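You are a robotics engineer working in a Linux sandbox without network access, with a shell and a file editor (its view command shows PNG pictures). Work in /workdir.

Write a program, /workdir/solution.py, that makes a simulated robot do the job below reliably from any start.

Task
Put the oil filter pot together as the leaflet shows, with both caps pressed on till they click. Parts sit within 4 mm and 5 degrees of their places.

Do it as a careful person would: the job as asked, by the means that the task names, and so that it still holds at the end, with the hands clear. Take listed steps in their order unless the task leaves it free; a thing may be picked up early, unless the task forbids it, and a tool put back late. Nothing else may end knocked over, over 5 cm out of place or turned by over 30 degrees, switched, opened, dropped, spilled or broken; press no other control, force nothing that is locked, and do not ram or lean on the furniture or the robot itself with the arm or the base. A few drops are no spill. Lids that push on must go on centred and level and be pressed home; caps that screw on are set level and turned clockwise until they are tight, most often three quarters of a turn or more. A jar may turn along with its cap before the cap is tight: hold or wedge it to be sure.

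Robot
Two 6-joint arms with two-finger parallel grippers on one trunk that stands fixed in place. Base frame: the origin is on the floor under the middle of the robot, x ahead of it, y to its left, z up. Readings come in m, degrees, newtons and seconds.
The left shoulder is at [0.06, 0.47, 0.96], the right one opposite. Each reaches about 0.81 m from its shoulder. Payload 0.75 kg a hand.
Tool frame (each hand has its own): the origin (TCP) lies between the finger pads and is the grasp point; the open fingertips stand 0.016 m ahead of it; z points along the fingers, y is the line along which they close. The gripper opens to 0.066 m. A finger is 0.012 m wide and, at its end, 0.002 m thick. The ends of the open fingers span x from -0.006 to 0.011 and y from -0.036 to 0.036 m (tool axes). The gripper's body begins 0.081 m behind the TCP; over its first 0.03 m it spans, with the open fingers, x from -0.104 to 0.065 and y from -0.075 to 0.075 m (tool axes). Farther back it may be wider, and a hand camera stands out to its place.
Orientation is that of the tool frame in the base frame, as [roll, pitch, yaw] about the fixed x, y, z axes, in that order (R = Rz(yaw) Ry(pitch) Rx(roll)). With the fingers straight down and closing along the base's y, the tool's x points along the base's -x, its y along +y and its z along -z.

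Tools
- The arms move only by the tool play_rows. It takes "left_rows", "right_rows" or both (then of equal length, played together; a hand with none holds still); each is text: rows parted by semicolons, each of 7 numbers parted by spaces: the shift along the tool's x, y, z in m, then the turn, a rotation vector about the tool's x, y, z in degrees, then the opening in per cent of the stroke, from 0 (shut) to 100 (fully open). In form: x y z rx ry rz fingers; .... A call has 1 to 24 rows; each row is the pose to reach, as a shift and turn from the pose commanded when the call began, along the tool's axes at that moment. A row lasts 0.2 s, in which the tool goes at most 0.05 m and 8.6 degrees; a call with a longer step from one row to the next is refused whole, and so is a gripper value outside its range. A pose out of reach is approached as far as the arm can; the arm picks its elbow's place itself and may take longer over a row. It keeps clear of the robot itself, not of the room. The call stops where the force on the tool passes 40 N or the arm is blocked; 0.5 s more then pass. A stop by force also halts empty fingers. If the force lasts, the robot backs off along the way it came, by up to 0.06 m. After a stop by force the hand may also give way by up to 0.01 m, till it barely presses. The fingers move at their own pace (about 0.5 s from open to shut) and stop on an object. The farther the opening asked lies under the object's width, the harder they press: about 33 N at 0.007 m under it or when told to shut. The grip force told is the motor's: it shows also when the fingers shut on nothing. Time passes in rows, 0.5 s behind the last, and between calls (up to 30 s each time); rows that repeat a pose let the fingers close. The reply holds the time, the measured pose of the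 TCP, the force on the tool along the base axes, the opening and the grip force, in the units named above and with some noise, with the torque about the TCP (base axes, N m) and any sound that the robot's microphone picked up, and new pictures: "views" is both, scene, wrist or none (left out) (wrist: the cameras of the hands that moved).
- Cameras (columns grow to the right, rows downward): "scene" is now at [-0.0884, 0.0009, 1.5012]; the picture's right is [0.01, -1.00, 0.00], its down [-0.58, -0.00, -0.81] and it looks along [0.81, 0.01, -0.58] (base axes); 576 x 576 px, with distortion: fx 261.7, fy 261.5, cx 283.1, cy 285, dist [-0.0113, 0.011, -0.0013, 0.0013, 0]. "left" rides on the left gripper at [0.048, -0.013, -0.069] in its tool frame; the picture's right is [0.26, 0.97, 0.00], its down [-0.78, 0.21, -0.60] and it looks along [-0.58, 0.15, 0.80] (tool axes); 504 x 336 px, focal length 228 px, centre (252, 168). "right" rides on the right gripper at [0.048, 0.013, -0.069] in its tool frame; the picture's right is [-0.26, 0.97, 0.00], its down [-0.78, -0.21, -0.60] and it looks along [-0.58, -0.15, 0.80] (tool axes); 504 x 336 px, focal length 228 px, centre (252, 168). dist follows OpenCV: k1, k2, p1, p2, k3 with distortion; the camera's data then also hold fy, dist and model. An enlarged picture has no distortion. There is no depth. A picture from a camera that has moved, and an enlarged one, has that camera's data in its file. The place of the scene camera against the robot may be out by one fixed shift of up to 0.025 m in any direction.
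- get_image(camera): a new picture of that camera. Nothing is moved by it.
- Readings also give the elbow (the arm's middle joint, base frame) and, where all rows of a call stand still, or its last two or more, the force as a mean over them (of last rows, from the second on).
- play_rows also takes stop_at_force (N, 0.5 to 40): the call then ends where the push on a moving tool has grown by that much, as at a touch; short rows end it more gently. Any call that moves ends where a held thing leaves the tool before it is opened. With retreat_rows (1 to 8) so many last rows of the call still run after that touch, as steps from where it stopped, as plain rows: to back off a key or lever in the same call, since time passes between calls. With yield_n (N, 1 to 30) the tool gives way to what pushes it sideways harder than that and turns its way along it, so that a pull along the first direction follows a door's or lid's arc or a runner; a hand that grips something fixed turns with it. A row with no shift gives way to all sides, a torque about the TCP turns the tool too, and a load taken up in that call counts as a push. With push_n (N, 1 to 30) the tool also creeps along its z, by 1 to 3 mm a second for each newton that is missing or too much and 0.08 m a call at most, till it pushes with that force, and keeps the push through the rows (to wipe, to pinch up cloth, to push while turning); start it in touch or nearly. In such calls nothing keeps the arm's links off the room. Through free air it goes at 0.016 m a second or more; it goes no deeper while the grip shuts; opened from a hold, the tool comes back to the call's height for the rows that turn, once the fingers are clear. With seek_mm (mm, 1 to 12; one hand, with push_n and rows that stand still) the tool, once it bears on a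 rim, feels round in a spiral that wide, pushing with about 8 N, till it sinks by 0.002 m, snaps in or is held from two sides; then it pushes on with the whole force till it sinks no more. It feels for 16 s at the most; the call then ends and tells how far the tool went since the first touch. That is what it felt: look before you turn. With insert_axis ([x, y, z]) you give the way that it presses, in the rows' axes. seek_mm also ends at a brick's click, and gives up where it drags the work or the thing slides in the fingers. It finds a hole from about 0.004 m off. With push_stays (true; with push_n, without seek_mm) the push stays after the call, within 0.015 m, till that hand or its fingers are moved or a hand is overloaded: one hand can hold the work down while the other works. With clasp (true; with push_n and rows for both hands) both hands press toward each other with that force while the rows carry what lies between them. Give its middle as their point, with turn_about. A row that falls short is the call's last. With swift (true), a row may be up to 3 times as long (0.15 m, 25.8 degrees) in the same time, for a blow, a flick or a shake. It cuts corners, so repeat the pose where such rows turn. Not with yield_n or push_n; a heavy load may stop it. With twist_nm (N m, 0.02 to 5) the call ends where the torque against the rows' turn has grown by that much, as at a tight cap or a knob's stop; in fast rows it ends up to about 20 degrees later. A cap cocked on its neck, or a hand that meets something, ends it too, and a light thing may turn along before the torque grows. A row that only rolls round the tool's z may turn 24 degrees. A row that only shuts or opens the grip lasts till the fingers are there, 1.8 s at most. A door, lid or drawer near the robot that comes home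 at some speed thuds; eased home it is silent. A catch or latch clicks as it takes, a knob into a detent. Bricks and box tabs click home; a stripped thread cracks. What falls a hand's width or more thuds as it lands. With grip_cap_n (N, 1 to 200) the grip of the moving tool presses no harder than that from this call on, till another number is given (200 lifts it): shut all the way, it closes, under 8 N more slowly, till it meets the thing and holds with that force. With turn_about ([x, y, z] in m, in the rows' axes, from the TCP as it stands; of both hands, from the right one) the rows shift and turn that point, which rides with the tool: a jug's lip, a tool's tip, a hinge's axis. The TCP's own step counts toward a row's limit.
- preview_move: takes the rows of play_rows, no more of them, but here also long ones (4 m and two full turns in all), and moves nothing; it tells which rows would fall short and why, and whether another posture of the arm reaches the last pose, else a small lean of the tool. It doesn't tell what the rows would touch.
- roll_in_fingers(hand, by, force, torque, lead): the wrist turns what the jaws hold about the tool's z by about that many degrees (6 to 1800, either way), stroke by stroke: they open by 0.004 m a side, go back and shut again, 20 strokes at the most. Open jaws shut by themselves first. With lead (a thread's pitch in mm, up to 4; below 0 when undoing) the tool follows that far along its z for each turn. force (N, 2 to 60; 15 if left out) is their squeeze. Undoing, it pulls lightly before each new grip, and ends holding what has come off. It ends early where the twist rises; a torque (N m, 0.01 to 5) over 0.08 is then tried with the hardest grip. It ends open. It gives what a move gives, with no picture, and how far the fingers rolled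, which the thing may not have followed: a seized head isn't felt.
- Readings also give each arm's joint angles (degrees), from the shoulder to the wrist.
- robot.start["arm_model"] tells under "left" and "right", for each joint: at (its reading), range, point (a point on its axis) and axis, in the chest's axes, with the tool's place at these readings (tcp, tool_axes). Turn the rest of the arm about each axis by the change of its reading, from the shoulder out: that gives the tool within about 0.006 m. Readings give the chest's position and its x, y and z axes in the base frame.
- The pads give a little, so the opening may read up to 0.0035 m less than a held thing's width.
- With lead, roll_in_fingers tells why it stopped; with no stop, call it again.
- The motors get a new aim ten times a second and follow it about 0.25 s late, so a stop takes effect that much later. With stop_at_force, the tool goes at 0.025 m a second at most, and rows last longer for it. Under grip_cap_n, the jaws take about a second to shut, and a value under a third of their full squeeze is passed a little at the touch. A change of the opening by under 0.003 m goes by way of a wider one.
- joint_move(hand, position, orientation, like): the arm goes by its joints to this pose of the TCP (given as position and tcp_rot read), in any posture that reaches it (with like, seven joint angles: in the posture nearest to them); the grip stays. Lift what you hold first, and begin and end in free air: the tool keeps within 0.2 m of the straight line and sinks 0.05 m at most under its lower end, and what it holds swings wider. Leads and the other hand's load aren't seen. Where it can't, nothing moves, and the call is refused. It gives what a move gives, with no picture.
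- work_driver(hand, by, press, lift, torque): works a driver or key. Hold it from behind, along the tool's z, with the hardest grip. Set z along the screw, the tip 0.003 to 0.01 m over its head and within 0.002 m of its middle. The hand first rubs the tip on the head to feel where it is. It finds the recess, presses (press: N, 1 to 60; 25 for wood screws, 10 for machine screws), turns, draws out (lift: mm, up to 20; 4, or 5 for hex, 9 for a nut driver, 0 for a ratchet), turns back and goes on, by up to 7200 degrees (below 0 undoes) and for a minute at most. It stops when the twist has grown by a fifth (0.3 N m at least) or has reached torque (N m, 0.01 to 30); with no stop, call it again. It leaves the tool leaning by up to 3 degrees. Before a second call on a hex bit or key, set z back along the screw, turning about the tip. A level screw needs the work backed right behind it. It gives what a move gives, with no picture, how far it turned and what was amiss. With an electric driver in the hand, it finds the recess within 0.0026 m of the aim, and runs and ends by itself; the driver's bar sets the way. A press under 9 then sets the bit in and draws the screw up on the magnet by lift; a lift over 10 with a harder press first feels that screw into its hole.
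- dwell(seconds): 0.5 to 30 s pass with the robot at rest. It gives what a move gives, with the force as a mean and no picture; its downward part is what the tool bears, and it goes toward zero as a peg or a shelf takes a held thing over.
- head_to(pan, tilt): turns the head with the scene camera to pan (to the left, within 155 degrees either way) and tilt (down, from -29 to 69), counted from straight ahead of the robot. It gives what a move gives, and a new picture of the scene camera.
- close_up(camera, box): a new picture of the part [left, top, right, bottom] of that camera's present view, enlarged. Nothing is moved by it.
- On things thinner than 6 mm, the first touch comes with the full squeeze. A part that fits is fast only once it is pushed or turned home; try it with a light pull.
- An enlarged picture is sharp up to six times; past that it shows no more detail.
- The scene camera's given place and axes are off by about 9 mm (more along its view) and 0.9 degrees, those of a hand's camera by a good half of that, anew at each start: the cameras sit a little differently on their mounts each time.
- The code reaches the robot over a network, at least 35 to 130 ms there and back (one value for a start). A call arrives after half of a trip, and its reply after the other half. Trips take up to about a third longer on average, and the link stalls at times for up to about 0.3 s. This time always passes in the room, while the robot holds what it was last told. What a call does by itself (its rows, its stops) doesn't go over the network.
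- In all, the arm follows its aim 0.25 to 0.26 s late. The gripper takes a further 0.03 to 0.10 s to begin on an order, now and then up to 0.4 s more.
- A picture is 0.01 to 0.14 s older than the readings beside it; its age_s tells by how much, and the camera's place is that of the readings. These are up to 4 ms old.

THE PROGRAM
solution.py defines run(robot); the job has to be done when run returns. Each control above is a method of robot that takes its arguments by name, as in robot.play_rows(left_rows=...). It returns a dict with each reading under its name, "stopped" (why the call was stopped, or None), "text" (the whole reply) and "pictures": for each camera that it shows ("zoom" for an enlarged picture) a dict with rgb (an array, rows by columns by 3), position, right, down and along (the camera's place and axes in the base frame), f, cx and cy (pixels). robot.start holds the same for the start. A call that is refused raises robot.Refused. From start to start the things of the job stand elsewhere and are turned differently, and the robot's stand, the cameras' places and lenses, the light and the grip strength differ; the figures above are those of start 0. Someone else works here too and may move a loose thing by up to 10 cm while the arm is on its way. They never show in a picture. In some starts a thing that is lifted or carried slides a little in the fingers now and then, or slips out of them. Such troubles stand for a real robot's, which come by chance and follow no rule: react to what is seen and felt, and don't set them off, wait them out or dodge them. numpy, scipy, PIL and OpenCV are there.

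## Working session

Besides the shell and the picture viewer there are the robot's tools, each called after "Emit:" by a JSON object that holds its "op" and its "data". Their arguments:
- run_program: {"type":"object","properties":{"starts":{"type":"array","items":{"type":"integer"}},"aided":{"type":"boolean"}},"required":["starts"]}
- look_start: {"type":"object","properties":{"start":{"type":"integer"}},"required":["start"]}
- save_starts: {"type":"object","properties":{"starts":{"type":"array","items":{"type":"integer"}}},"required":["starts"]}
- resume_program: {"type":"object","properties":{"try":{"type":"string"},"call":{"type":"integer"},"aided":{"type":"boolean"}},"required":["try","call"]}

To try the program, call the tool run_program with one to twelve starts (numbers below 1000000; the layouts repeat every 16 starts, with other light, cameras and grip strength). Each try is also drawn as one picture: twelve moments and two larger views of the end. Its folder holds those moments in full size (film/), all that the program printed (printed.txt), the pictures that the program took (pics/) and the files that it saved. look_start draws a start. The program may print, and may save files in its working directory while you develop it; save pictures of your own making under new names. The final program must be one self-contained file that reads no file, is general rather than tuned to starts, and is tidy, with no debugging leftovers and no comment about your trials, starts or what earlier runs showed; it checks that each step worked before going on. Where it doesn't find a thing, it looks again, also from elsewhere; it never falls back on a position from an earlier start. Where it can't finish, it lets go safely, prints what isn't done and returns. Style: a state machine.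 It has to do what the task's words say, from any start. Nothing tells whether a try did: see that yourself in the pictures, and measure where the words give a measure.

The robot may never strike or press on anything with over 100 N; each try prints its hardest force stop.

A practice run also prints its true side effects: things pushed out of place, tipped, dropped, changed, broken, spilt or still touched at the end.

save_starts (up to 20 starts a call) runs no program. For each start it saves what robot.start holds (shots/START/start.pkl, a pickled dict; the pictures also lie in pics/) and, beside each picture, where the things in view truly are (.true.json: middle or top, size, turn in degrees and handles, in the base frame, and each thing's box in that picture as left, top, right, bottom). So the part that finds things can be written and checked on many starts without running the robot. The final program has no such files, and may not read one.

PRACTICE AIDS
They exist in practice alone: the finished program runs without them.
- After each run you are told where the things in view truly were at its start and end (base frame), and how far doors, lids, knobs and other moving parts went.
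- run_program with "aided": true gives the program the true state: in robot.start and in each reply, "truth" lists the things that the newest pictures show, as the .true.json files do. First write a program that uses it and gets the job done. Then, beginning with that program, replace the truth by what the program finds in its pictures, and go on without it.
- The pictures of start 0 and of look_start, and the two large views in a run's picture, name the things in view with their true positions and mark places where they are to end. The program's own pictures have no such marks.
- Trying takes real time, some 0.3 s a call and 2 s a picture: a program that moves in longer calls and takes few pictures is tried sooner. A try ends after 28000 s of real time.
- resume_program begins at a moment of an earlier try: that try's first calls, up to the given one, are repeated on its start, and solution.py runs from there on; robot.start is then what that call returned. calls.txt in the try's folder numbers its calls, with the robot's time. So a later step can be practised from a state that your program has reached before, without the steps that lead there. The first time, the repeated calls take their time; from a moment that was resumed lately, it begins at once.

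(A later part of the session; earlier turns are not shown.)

Emit:
{"op": "run_program", "data": {"starts": [90,91,92,93,94,95,96,97,98,99,100,101]}}

```text
start 90: the program ran to its end; ended at 610 s after 324 calls; force stops 0; side effects: none; picture: runs/046_start90/film.png
truly, at the start (base frame, m): oil filter pot middle [0.505, 0.091, 0.988], turned -90.0 degrees; filter bowl middle [0.517, 0.523, 0.962], turned 57.0 degrees; support disc middle [0.553, 0.272, 0.93], turned -47.0 degrees; felt filter ring middle [0.493, 0.355, 0.931], turned 178.0 degrees; charcoal cartridge middle [0.399, 0.269, 0.935], turned 173.0 degrees; mesh strainer middle [0.515, -0.113, 0.941], turned -174.0 degrees; oil pot lid middle [0.441, -0.304, 0.951], turned -66.0 degrees; clamp cap middle [0.383, 0.092, 0.93], turned -172.0 degrees; spout cap middle [0.612, 0.122, 0.923], turned 0.0 degrees; oil pot leaflet middle [0.508, -0.636, 1.047], turned -93.0 degrees; oil pot board middle [0.49, 0.093, 0.92], turned -90.0 degrees
truly, at the end (base frame, m): oil filter pot middle [0.45, 0.245, 0.988], turned -139.0 degrees; filter bowl middle [0.451, 0.247, 1.018], turned -123.0 degrees; support disc middle [0.45, 0.247, 0.99], turned 164.0 degrees; felt filter ring middle [0.451, 0.247, 1.0], turned 149.0 degrees; charcoal cartridge middle [0.45, 0.247, 1.014], turned -116.0 degrees; mesh strainer middle [0.452, 0.247, 1.055], turned -44.0 degrees; oil pot lid middle [0.452, 0.248, 1.075], turned 75.0 degrees; clamp cap middle [0.451, 0.247, 1.031], turned 77.0 degrees; spout cap middle [0.53, 0.314, 1.038], turned -110.0 degrees
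truly, parts that move: utensil drawer slides from 0 (shut) to 380 (open) mm: 0 at the start, 0 to 0 on the way, 0 at the end; middle drawer slides from 0 (shut) to 380 (open) mm: 0 at the start, 0 to 0 on the way, 0 at the end; narrow drawer slides from 0 (shut) to 380 (open) mm: 0 at the start, 0 to 0 on the way, 0 at the end
Done: all parts are in place, and both caps have clicked.

start 91: the program ran to its end; ended at 524 s after 301 calls; force stops 0; side effects: none; picture: runs/046_start91/film.png
truly, at the start (base frame, m): oil filter pot middle [0.403, 0.116, 0.988], turned -90.0 degrees; filter bowl middle [0.337, 0.531, 0.962], turned -3.0 degrees; support disc middle [0.428, 0.299, 0.93], turned 149.0 degrees; felt filter ring middle [0.438, 0.384, 0.931], turned -90.0 degrees; charcoal cartridge middle [0.338, 0.384, 0.935], turned -90.0 degrees; mesh strainer middle [0.387, -0.099, 0.941], turned -90.0 degrees; oil pot lid middle [0.386, -0.271, 0.951], turned -90.0 degrees; clamp cap middle [0.523, 0.408, 0.921], turned -98.0 degrees; spout cap middle [0.276, 0.296, 0.923], turned 2.0 degrees; oil pot leaflet middle [0.41, -0.628, 1.047], turned -87.0 degrees; oil pot board middle [0.388, 0.119, 0.92], turned -90.0 degrees; sheet of paper towel middle [0.605, -0.46, 0.914], its own corners [[0.53, -0.32, 0.914], [0.53, -0.6, 0.914], [0.68, -0.6, 0.914], [0.68, -0.32, 0.915]], 100% lying open; tongs middle [0.6, 0.245, 0.929], turned -86.0 degrees; deep fryer heat dial middle [0.698, -0.565, 1.004], turned to 270.0 degrees (shut 270.0, open 0.0); corner drawer middle [0.477, -0.609, 0.772], slid to 0.0 (shut 0.0, open 0.38)
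truly, at the end (base frame, m): oil filter pot middle [0.403, 0.117, 0.988], turned -90.0 degrees; filter bowl middle [0.404, 0.119, 1.018], turned -45.0 degrees; mesh strainer middle [0.404, 0.119, 1.055], turned -138.0 degrees; oil pot lid middle [0.404, 0.119, 1.075], turned -132.0 degrees; spout cap middle [0.403, 0.223, 1.038], turned 91.0 degrees; oil pot leaflet middle [0.41, -0.628, 1.047], turned -87.0 degrees
truly, parts that move: deep fryer heat dial turns from 270 (shut) to 0 (open) degrees: 270 at the start, 270 to 270 on the way, 270 at the end; corner drawer slides from 0 (shut) to 380 (open) mm: 0 at the start, 0 to 0 on the way, 0 at the end; utensil drawer slides from 0 (shut) to 380 (open) mm: 0 at the start, 0 to 0 on the way, 0 at the end; middle drawer slides from 0 (shut) to 380 (open) mm: 0 at the start, 0 to 0 on the way, 0 at the end
Done: all parts are in place, and both caps have clicked.

start 92: the program ran to its end; ended at 376 s after 230 calls; force stops 0; side effects: none; picture: runs/046_start92/film.png
truly, at the start (base frame, m): oil filter pot middle [0.392, 0.09, 0.988], turned -167.0 degrees; filter bowl middle [0.419, 0.542, 0.962], turned 176.0 degrees; support disc middle [0.497, 0.223, 0.93], turned 81.0 degrees; felt filter ring middle [0.445, 0.385, 0.931], turned -90.0 degrees; charcoal cartridge middle [0.306, 0.394, 0.935], turned 37.0 degrees; mesh strainer middle [0.437, -0.1, 0.941], turned 97.0 degrees; oil pot lid middle [0.401, -0.261, 0.951], turned 87.0 degrees; clamp cap middle [0.523, 0.313, 0.921], turned -77.0 degrees; spout cap middle [0.51, 0.394, 0.923], turned -94.0 degrees; oil pot leaflet middle [0.411, -0.603, 1.047], turned -86.0 degrees; oil pot board middle [0.395, 0.12,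 0.92], turned -90.0 degrees; sheet of paper towel middle [0.605, -0.46, 0.914], its own corners [[0.53, -0.32, 0.914], [0.53, -0.6, 0.914], [0.68, -0.6, 0.914], [0.68, -0.32, 0.915]], 100% lying open; deep fryer heat dial middle [0.698, -0.565, 1.004], turned to 270.0 degrees (shut 270.0, open 0.0); tongs middle [0.6, 0.245, 0.929], turned -86.0 degrees; corner drawer middle [0.477, -0.609, 0.772], slid to 0.0 (shut 0.0, open 0.38)
truly, at the end (base frame, m): oil filter pot middle [0.392, 0.089, 0.988], turned -168.0 degrees; filter bowl middle [0.394, 0.089, 1.018], turned 129.0 degrees; charcoal cartridge middle [0.394, 0.089, 1.014], turned -3.0 degrees; mesh strainer middle [0.393, 0.088, 1.055], turned 137.0 degrees; oil pot lid middle [0.394, 0.088, 1.075], turned 138.0 degrees; clamp cap middle [0.394, 0.089, 1.031], turned -94.0 degrees; spout cap middle [0.496, 0.112, 1.038], turned 173.0 degrees; oil pot leaflet middle [0.411, -0.603, 1.047], turned -86.0 degrees
truly, parts that move: deep fryer heat dial turns from 270 (shut) to 0 (open) degrees: 270 at the start, 270 to 270 on the way, 270 at the end; corner drawer slides from 0 (shut) to 380 (open) mm: 0 at the start, 0 to 0 on the way, 0 at the end; utensil drawer slides from 0 (shut) to 380 (open) mm: 0 at the start, 0 to 0 on the way, 0 at the end; middle drawer slides from 0 (shut) to 380 (open) mm: 0 at the start, 0 to 0 on the way, 0 at the end
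Done: all parts are in place, and both caps have clicked.

start 93: the program ran to its end; ended at 650 s after 348 calls; force stops 0; side effects: none; picture: runs/046_start93/film.png
truly, at the start (base frame, m): oil filter pot middle [0.488, 0.132, 0.988], turned 124.0 degrees; filter bowl middle [0.499, 0.568, 0.962], turned 155.0 degrees; support disc middle [0.455, 0.316, 0.93], turned 179.0 degrees; felt filter ring middle [0.631, 0.376, 0.931], turned -11.0 degrees; charcoal cartridge middle [0.535, 0.379, 0.935], turned -119.0 degrees; mesh strainer middle [0.545, -0.098, 0.941], turned -90.0 degrees; oil pot lid middle [0.5, -0.286, 0.951], turned -77.0 degrees; clamp cap middle [0.665, 0.134, 0.921], turned 172.0 degrees; spout cap middle [0.587, 0.296, 0.935], turned 119.0 degrees; oil pot leaflet middle [0.554, -0.615, 1.047], turned -94.0 degrees; oil pot board middle [0.545, 0.12, 0.92], turned -90.0 degrees
truly, at the end (base frame, m): oil filter pot middle [0.495, 0.183, 0.988], turned -151.0 degrees; filter bowl middle [0.496, 0.183, 1.018], turned 103.0 degrees; mesh strainer middle [0.496, 0.184, 1.055], turned -43.0 degrees; oil pot lid middle [0.497, 0.185, 1.075], turned 145.0 degrees; spout cap middle [0.588, 0.235, 1.038], turned 89.0 degrees
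truly, parts that move: utensil drawer slides from 0 (shut) to 380 (open) mm: 0 at the start, 0 to 0 on the way, 0 at the end; middle drawer slides from 0 (shut) to 380 (open) mm: 0 at the start, 0 to 0 on the way, 0 at the end
Done: all parts are in place, and both caps have clicked.

start 94: the program ran to its end; ended at 418 s after 246 calls; force stops 0; side effects: none; picture: runs/046_start94/film.png
truly, at the start (base frame, m): oil filter pot middle [0.454, -0.022, 0.988], turned -90.0 degrees; filter bowl middle [0.502, 0.381, 0.962], turned 78.0 degrees; support disc middle [0.39, 0.155, 0.93], turned -90.0 degrees; felt filter ring middle [0.551, 0.229, 0.927], turned 156.0 degrees; charcoal cartridge middle [0.39, 0.245, 0.935], turned -90.0 degrees; mesh strainer middle [0.437, -0.238, 0.941], turned -90.0 degrees; oil pot lid middle [0.469, -0.422, 0.951], turned -81.0 degrees; clamp cap middle [0.37, 0.309, 0.933], turned 77.0 degrees; spout cap middle [0.557, 0.152, 0.923], turned 63.0 degrees; oil pot board middle [0.439, -0.02, 0.92], turned -90.0 degrees
truly, at the end (base frame, m): oil filter pot middle [0.402, 0.028, 0.988], turned -64.0 degrees; filter bowl middle [0.401, 0.03, 1.018], turned 24.0 degrees; support disc middle [0.401, 0.03, 0.99], turned -50.0 degrees; felt filter ring middle [0.401, 0.029, 1.0], turned 113.0 degrees; charcoal cartridge middle [0.401, 0.03, 1.014], turned 95.0 degrees; mesh strainer middle [0.401, 0.031, 1.055], turned -53.0 degrees; oil pot lid middle [0.402, 0.03, 1.075], turned -23.0 degrees; clamp cap middle [0.401, 0.03, 1.031], turned -117.0 degrees; spout cap middle [0.356, 0.124, 1.038], turned -40.0 degrees
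truly, parts that move: utensil drawer slides from 0 (shut) to 380 (open) mm: 0 at the start, 0 to 0 on the way, 0 at the end; middle drawer slides from 0 (shut) to 380 (open) mm: 0 at the start, 0 to 0 on the way, 0 at the end; narrow drawer slides from 0 (shut) to 380 (open) mm: 0 at the start, 0 to 0 on the way, 0 at the end
Done: all parts are in place, and both caps have clicked.

start 95: the program ran to its end; ended at 487 s after 279 calls; force stops 0; side effects: none; picture: runs/046_start95/film.png
truly, at the start (base frame, m): oil filter pot middle [0.46, 0.118, 0.988], turned -90.0 degrees; filter bowl middle [0.475, 0.581, 0.962], turned -180.0 degrees; support disc middle [0.352, 0.251, 0.93], turned -179.0 degrees; felt filter ring middle [0.53, 0.354, 0.931], turned -176.0 degrees; charcoal cartridge middle [0.361, 0.388, 0.935], turned -100.0 degrees; mesh strainer middle [0.445, -0.098, 0.941], turned -90.0 degrees; oil pot lid middle [0.445, -0.27, 0.951], turned -90.0 degrees; clamp cap middle [0.568, 0.113, 0.921], turned -55.0 degrees; spout cap middle [0.356, 0.098, 0.935], turned -17.0 degrees; oil pot leaflet middle [0.462, -0.603, 1.047], turned -92.0 degrees; oil pot board middle [0.445, 0.12, 0.92], turned -90.0 degrees; sheet of paper towel middle [0.655, -0.46, 0.914], its own corners [[0.58, -0.32, 0.914], [0.58, -0.6, 0.914], [0.73, -0.6, 0.914], [0.73, -0.32, 0.915]], 100% lying open; tongs middle [0.65, 0.245, 0.929], turned -86.0 degrees
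truly, at the end (base frame, m): oil filter pot middle [0.402, 0.219, 0.988], turned -90.0 degrees; filter bowl middle [0.4, 0.221, 1.018], turned -89.0 degrees; mesh strainer middle [0.401, 0.22, 1.055], turned -160.0 degrees; oil pot lid middle [0.401, 0.22, 1.075], turned -90.0 degrees; spout cap middle [0.402, 0.326, 1.038], turned -168.0 degrees; oil pot leaflet middle [0.462, -0.603, 1.047], turned -92.0 degrees
truly, parts that move: utensil drawer slides from 0 (shut) to 380 (open) mm: 0 at the start, 0 to 0 on the way, 0 at the end; middle drawer slides from 0 (shut) to 380 (open) mm: 0 at the start, 0 to 0 on the way, 0 at the end; narrow drawer slides from 0 (shut) to 380 (open) mm: 0 at the start, 0 to 0 on the way, 0 at the end
Done: all parts are in place, and both caps have clicked.

start 96: the program ran to its end; ended at 618 s after 323 calls; force stops 0; side effects: none; picture: runs/046_start96/film.png
truly, at the start (base frame, m): oil filter pot middle [0.51, -0.032, 0.988], turned -90.0 degrees; filter bowl middle [0.512, 0.418, 0.962], turned -85.0 degrees; support disc middle [0.463, 0.207, 0.93], turned 103.0 degrees; felt filter ring middle [0.607, 0.266, 0.927], turned 147.0 degrees; charcoal cartridge middle [0.426, 0.288, 0.935], turned -113.0 degrees; mesh strainer middle [0.487, -0.264, 0.941], turned -175.0 degrees; oil pot lid middle [0.532, -0.431, 0.951], turned 97.0 degrees; clamp cap middle [0.622, 0.096, 0.921], turned 101.0 degrees; spout cap middle [0.383, 0.111, 0.923], turned 38.0 degrees; oil pot board middle [0.495, -0.03, 0.92], turned -90.0 degrees
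truly, at the end (base frame, m): oil filter pot middle [0.456, 0.223, 0.988], turned -112.0 degrees; filter bowl middle [0.458, 0.227, 1.018], turned 84.0 degrees; mesh strainer middle [0.458, 0.226, 1.055], turned -177.0 degrees; oil pot lid middle [0.459, 0.225, 1.075], turned 76.0 degrees; spout cap middle [0.496, 0.321, 1.038], turned -82.0 degrees
truly, parts that move: utensil drawer slides from 0 (shut) to 380 (open) mm: 0 at the start, 0 to 0 on the way, 0 at the end; middle drawer slides from 0 (shut) to 380 (open) mm: 0 at the start, 0 to 0 on the way, 0 at the end; narrow drawer slides from 0 (shut) to 380 (open) mm: 0 at the start, 0 to 0 on the way, 0 at the end
Done: all parts are in place, and both caps have clicked.

start 97: the program ran to its end; ended at 434 s after 267 calls; force stops 0; side effects: none; picture: runs/046_start97/film.png
truly, at the start (base frame, m): oil filter pot middle [0.46, 0.018, 0.988], turned -90.0 degrees; filter bowl middle [0.39, 0.444, 0.962], turned 106.0 degrees; support disc middle [0.36, 0.183, 0.93], turned -38.0 degrees; felt filter ring middle [0.53, 0.341, 0.931], turned -104.0 degrees; charcoal cartridge middle [0.539, 0.431, 0.935], turned -116.0 degrees; mesh strainer middle [0.42, -0.205, 0.941], turned -101.0 degrees; oil pot lid middle [0.44, -0.405, 0.951], turned -92.0 degrees; clamp cap middle [0.533, 0.211, 0.933], turned -34.0 degrees; spout cap middle [0.568, 0.133, 0.923], turned -140.0 degrees; oil pot leaflet middle [0.454, -0.705, 1.047], turned -90.0 degrees; oil pot board middle [0.445, 0.02, 0.92], turned -90.0 degrees; tongs middle [0.65, 0.145, 0.929], turned -86.0 degrees; sheet of paper towel middle [0.655, -0.56, 0.914], its own corners [[0.58, -0.42, 0.914], [0.58, -0.7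, 0.914], [0.73, -0.7, 0.914], [0.73, -0.42, 0.915]], 100% lying open
truly, at the end (base frame, m): oil filter pot middle [0.409, 0.044, 0.988], turned -116.0 degrees; filter bowl middle [0.409, 0.045, 1.018], turned 60.0 degrees; mesh strainer middle [0.409, 0.046, 1.055], turned -48.0 degrees; oil pot lid middle [0.409, 0.047, 1.075], turned 63.0 degrees; spout cap middle [0.455, 0.14, 1.038], turned 157.0 degrees
truly, parts that move: utensil drawer slides from 0 (shut) to 380 (open) mm: 0 at the start, 0 to 0 on the way, 0 at the end; middle drawer slides from 0 (shut) to 380 (open) mm: 0 at the start, 0 to 0 on the way, 0 at the end; narrow drawer slides from 0 (shut) to 380 (open) mm: 0 at the start, 0 to 0 on the way, 0 at the end
Done: all parts are in place, and both caps have clicked.

start 98: the program ran to its end; ended at 436 s after 252 calls; force stops 0; side effects: none; picture: runs/046_start98/film.png
truly, at the start (base frame, m): oil filter pot middle [0.408, 0.077, 0.988], turned -90.0 degrees; filter bowl middle [0.345, 0.488, 0.962], turned 150.0 degrees; support disc middle [0.506, 0.425, 0.927], turned -116.0 degrees; felt filter ring middle [0.44, 0.319, 0.931], turned 169.0 degrees; charcoal cartridge middle [0.345, 0.345, 0.935], turned -90.0 degrees; mesh strainer middle [0.392, -0.138, 0.941], turned -90.0 degrees; oil pot lid middle [0.39, -0.31, 0.951], turned -90.0 degrees; clamp cap middle [0.506, 0.118, 0.928], turned -77.0 degrees; spout cap middle [0.482, 0.254, 0.935], turned 104.0 degrees; oil pot leaflet middle [0.412, -0.664, 1.047], turned -93.0 degrees; oil pot board middle [0.393, 0.08, 0.92], turned -90.0 degrees; sheet of paper towel middle [0.605, -0.51, 0.914], its own corners [[0.53, -0.37, 0.914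], [0.53, -0.65, 0.914], [0.68, -0.65, 0.914], [0.68, -0.37, 0.915]], 100% lying open; tongs middle [0.6, 0.195, 0.929], turned -86.0 degrees; fork middle [0.595, 0.475, 0.925], turned 78.0 degrees; utensil drawer middle [0.477, 0.332, 0.772], slid to 0.0 (shut 0.0, open 0.38)
truly, at the end (base frame, m): oil filter pot middle [0.36, 0.06, 0.988], turned -87.0 degrees; filter bowl middle [0.359, 0.062, 1.018], turned 92.0 degrees; support disc middle [0.36, 0.062, 0.99], turned 135.0 degrees; felt filter ring middle [0.359, 0.061, 1.0], turned -68.0 degrees; charcoal cartridge middle [0.36, 0.061, 1.014], turned 102.0 degrees; mesh strainer middle [0.36, 0.061, 1.055], turned -48.0 degrees; oil pot lid middle [0.36, 0.062, 1.075], turned -38.0 degrees; clamp cap middle [0.359, 0.062, 1.031], turned -172.0 degrees; spout cap middle [0.355, 0.166, 1.038], turned -124.0 degrees; oil pot leaflet middle [0.412, -0.664, 1.047], turned -93.0 degrees
truly, parts that move: utensil drawer slides from 0 (shut) to 380 (open) mm: 0 at the start, 0 to 0 on the way, 0 at the end; middle drawer slides from 0 (shut) to 380 (open) mm: 0 at the start, 0 to 0 on the way, 0 at the end; narrow drawer slides from 0 (shut) to 380 (open) mm: 0 at the start, 0 to 0 on the way, 0 at the end
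The cartridge has shifted in the fingers.
Done: all parts are in place, and both caps have clicked.

start 99: the program ran to its end; ended at 415 s after 251 calls; force stops 0; side effects: none; picture: runs/046_start99/film.png
truly, at the start (base frame, m): oil filter pot middle [0.46, 0.118, 0.988], turned -90.0 degrees; filter bowl middle [0.457, 0.583, 0.962], turned 7.0 degrees; support disc middle [0.387, 0.393, 0.93], turned -96.0 degrees; felt filter ring middle [0.517, 0.447, 0.931], turned -177.0 degrees; charcoal cartridge middle [0.564, 0.368, 0.93], turned -61.0 degrees; mesh strainer middle [0.445, -0.098, 0.941], turned -90.0 degrees; oil pot lid middle [0.404, -0.284, 0.951], turned 107.0 degrees; clamp cap middle [0.452, 0.444, 0.933], turned -113.0 degrees; spout cap middle [0.346, 0.196, 0.935], turned -52.0 degrees; oil pot leaflet middle [0.447, -0.607, 1.047], turned -87.0 degrees; oil pot board middle [0.445, 0.12, 0.92], turned -90.0 degrees; sheet of paper towel middle [0.655, -0.46, 0.914], its own corners [[0.58, -0.32, 0.914], [0.58, -0.6, 0.914], [0.73, -0.6, 0.914], [0.73, -0.32, 0.915]], 100% lying open; tongs middle [0.65, 0.245, 0.929], turned -86.0 degrees
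truly, at the end (base frame, m): oil filter pot middle [0.46, 0.118, 0.988], turned -90.0 degrees; filter bowl middle [0.458, 0.12, 1.018], turned -35.0 degrees; charcoal cartridge middle [0.458, 0.12, 1.014], turned -120.0 degrees; mesh strainer middle [0.459, 0.119, 1.055], turned -151.0 degrees; oil pot lid middle [0.46, 0.12, 1.075], turned 116.0 degrees; clamp cap middle [0.458, 0.12, 1.031], turned 37.0 degrees; spout cap middle [0.46, 0.224, 1.038], turned -152.0 degrees; oil pot leaflet middle [0.447, -0.607, 1.047], turned -87.0 degrees
truly, parts that move: utensil drawer slides from 0 (shut) to 380 (open) mm: 0 at the start, 0 to 0 on the way, 0 at the end; middle drawer slides from 0 (shut) to 380 (open) mm: 0 at the start, 0 to 0 on the way, 0 at the end; narrow drawer slides from 0 (shut) to 380 (open) mm: 0 at the start, 0 to 0 on the way, 0 at the end
Done: all parts are in place, and both caps have clicked.

start 100: the program ran to its end; ended at 496 s after 290 calls; force stops 0; side effects: none; picture: runs/046_start100/film.png
truly, at the start (base frame, m): oil filter pot middle [0.47, 0.072, 0.988], turned -89.0 degrees; filter bowl middle [0.433, 0.485, 0.962], turned 95.0 degrees; support disc middle [0.569, 0.251, 0.926], turned -92.0 degrees; felt filter ring middle [0.522, 0.348, 0.931], turned -152.0 degrees; charcoal cartridge middle [0.458, 0.257, 0.935], turned 89.0 degrees; mesh strainer middle [0.405, -0.144, 0.941], turned -96.0 degrees; oil pot lid middle [0.464, -0.316, 0.951], turned -89.0 degrees; clamp cap middle [0.542, -0.091, 0.933], turned 55.0 degrees; spout cap middle [0.361, 0.073, 0.935], turned -88.0 degrees; oil pot leaflet middle [0.469, -0.652, 1.047], turned -92.0 degrees; oil pot board middle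 [0.455, 0.074, 0.92], turned -89.0 degrees; sheet of paper towel middle [0.655, -0.51, 0.914], its own corners [[0.58, -0.37, 0.914], [0.58, -0.65, 0.914], [0.73, -0.65, 0.914], [0.73, -0.37, 0.915]], 100% lying open
truly, at the end (base frame, m): oil filter pot middle [0.47, 0.071, 0.988], turned -89.0 degrees; filter bowl middle [0.471, 0.072, 1.018], turned 40.0 degrees; mesh strainer middle [0.471, 0.073, 1.055], turned -134.0 degrees; oil pot lid middle [0.47, 0.073, 1.075], turned -37.0 degrees; clamp cap middle [0.471, 0.072, 1.031], turned -53.0 degrees; spout cap middle [0.469, 0.177, 1.038], turned -176.0 degrees
truly, parts that move: utensil drawer slides from 0 (shut) to 380 (open) mm: 0 at the start, 0 to 0 on the way, 0 at the end; middle drawer slides from 0 (shut) to 380 (open) mm: 0 at the start, 0 to 0 on the way, 0 at the end
Done: all parts are in place, and both caps have clicked.

start 101: the program ran to its end; ended at 449 s after 258 calls; force stops 0; side effects: none; picture: runs/046_start101/film.png
truly, at the start (base frame, m): oil filter pot middle [0.465, 0.029, 0.988], turned -91.0 degrees; filter bowl middle [0.464, 0.45, 0.962], turned 1.0 degrees; support disc middle [0.558, 0.218, 0.929], turned 118.0 degrees; felt filter ring middle [0.535, 0.326, 0.931], turned 168.0 degrees; charcoal cartridge middle [0.38, 0.333, 0.935], turned -22.0 degrees; mesh strainer middle [0.446, -0.186, 0.941], turned -91.0 degrees; oil pot lid middle [0.414, -0.376, 0.951], turned -71.0 degrees; clamp cap middle [0.477, 0.21, 0.933], turned -148.0 degrees; spout cap middle [0.47, 0.272, 0.935], turned -8.0 degrees; oil pot leaflet middle [0.451, -0.717, 1.047], turned -89.0 degrees; oil pot board middle [0.45, 0.032, 0.92], turned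 -91.0 degrees; sheet of paper towel middle [0.655, -0.56, 0.914], its own corners [[0.58, -0.42, 0.914], [0.58, -0.7, 0.914], [0.73, -0.7, 0.914], [0.73, -0.42, 0.915]], 100% lying open
truly, at the end (base frame, m): oil filter pot middle [0.412, 0.078, 0.988], turned -93.0 degrees; filter bowl middle [0.411, 0.082, 1.018], turned 48.0 degrees; support disc middle [0.411, 0.081, 0.99], turned 40.0 degrees; felt filter ring middle [0.412, 0.082, 1.0], turned 76.0 degrees; mesh strainer middle [0.412, 0.081, 1.055], turned -32.0 degrees; oil pot lid middle [0.411, 0.081, 1.075], turned -13.0 degrees; spout cap middle [0.417, 0.184, 1.038], turned -10.0 degrees
truly, parts that move: utensil drawer slides from 0 (shut) to 380 (open) mm: 0 at the start, 0 to 0 on the way, 0 at the end; middle drawer slides from 0 (shut) to 380 (open) mm: 0 at the start, 0 to 0 on the way, 0 at the end
Done: all parts are in place, and both caps have clicked.
```

```bash
cd /workdir && md5sum solution.py /tmp/solution_B.py && python -m py_compile solution.py && echo compiled && ls runs | tail -15 && ls runs/046_start96 && grep -nE "open\(|np\.load|pickle|imread|imwrite|truth" solution.py | head
```

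```text
fcd266084f1b57a24fc6a8d3205620c1  solution.py
fcd266084f1b57a24fc6a8d3205620c1  /tmp/solution_B.py
compiled
044_start87
044_start88
044_start89
046_start100
046_start101
046_start90
046_start91
046_start92
046_start93
046_start94
046_start95
046_start96
046_start97
046_start98
046_start99
calls.txt
film
film.png
pics
printed.txt
solution.py
811:    def open(self, opening=STROKE):
2322:            hand.open(handling.opening * MM)
2342:        hand.open(HANDLING['pot'].opening * MM)
2354:        hand.open(HANDLING[plan.name].opening * MM)
2461:        hand.open(HANDLING[plan.name].opening * MM)
2473:        plan.hand.open()
2504:        hand.open(HANDLING[plan.name].opening * MM)
2513:            self.plan.hand.open(HANDLING['pot'].opening * MM)
```

```bash
cd /workdir && for d in runs/046_start*; do echo "== $d"; cat $d/printed.txt | tail -8; done
```

```text
== runs/046_start100
Done: all parts are in place, and both caps have clicked.
== runs/046_start101
Done: all parts are in place, and both caps have clicked.
== runs/046_start90
Done: all parts are in place, and both caps have clicked.
== runs/046_start91
Done: all parts are in place, and both caps have clicked.
== runs/046_start92
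Done: all parts are in place, and both caps have clicked.
== runs/046_start93
Done: all parts are in place, and both caps have clicked.
== runs/046_start94
Done: all parts are in place, and both caps have clicked.
== runs/046_start95
Done: all parts are in place, and both caps have clicked.
== runs/046_start96
Done: all parts are in place, and both caps have clicked.
== runs/046_start97
Done: all parts are in place, and both caps have clicked.
== runs/046_start98
The cartridge has shifted in the fingers.
Done: all parts are in place, and both caps have clicked.
== runs/046_start99
Done: all parts are in place, and both caps have clicked.
```

View /workdir/runs/046_start96/film.png

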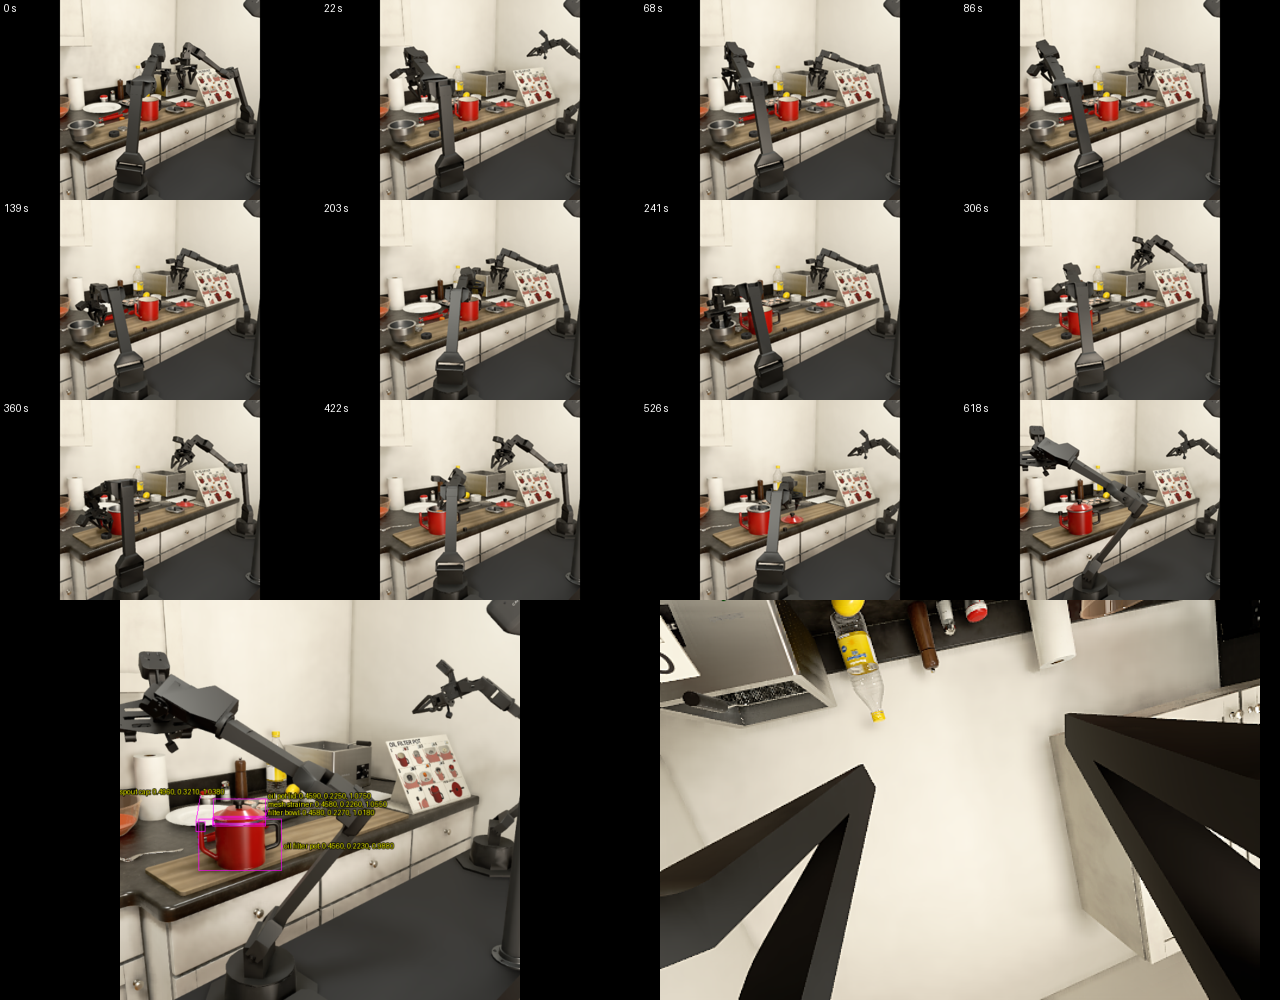

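View /workdir/runs/046_start98/film.png

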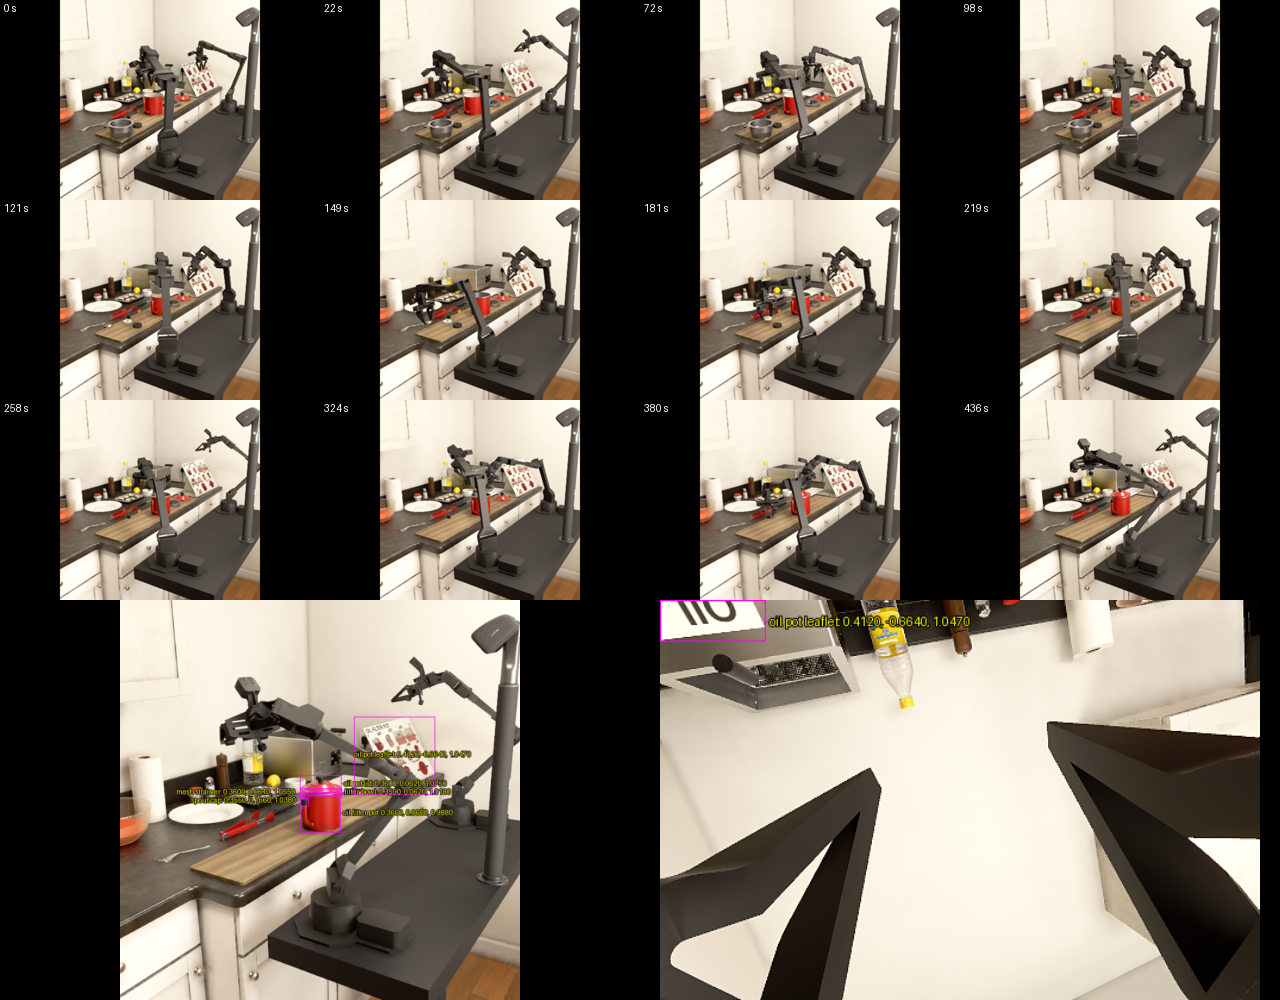

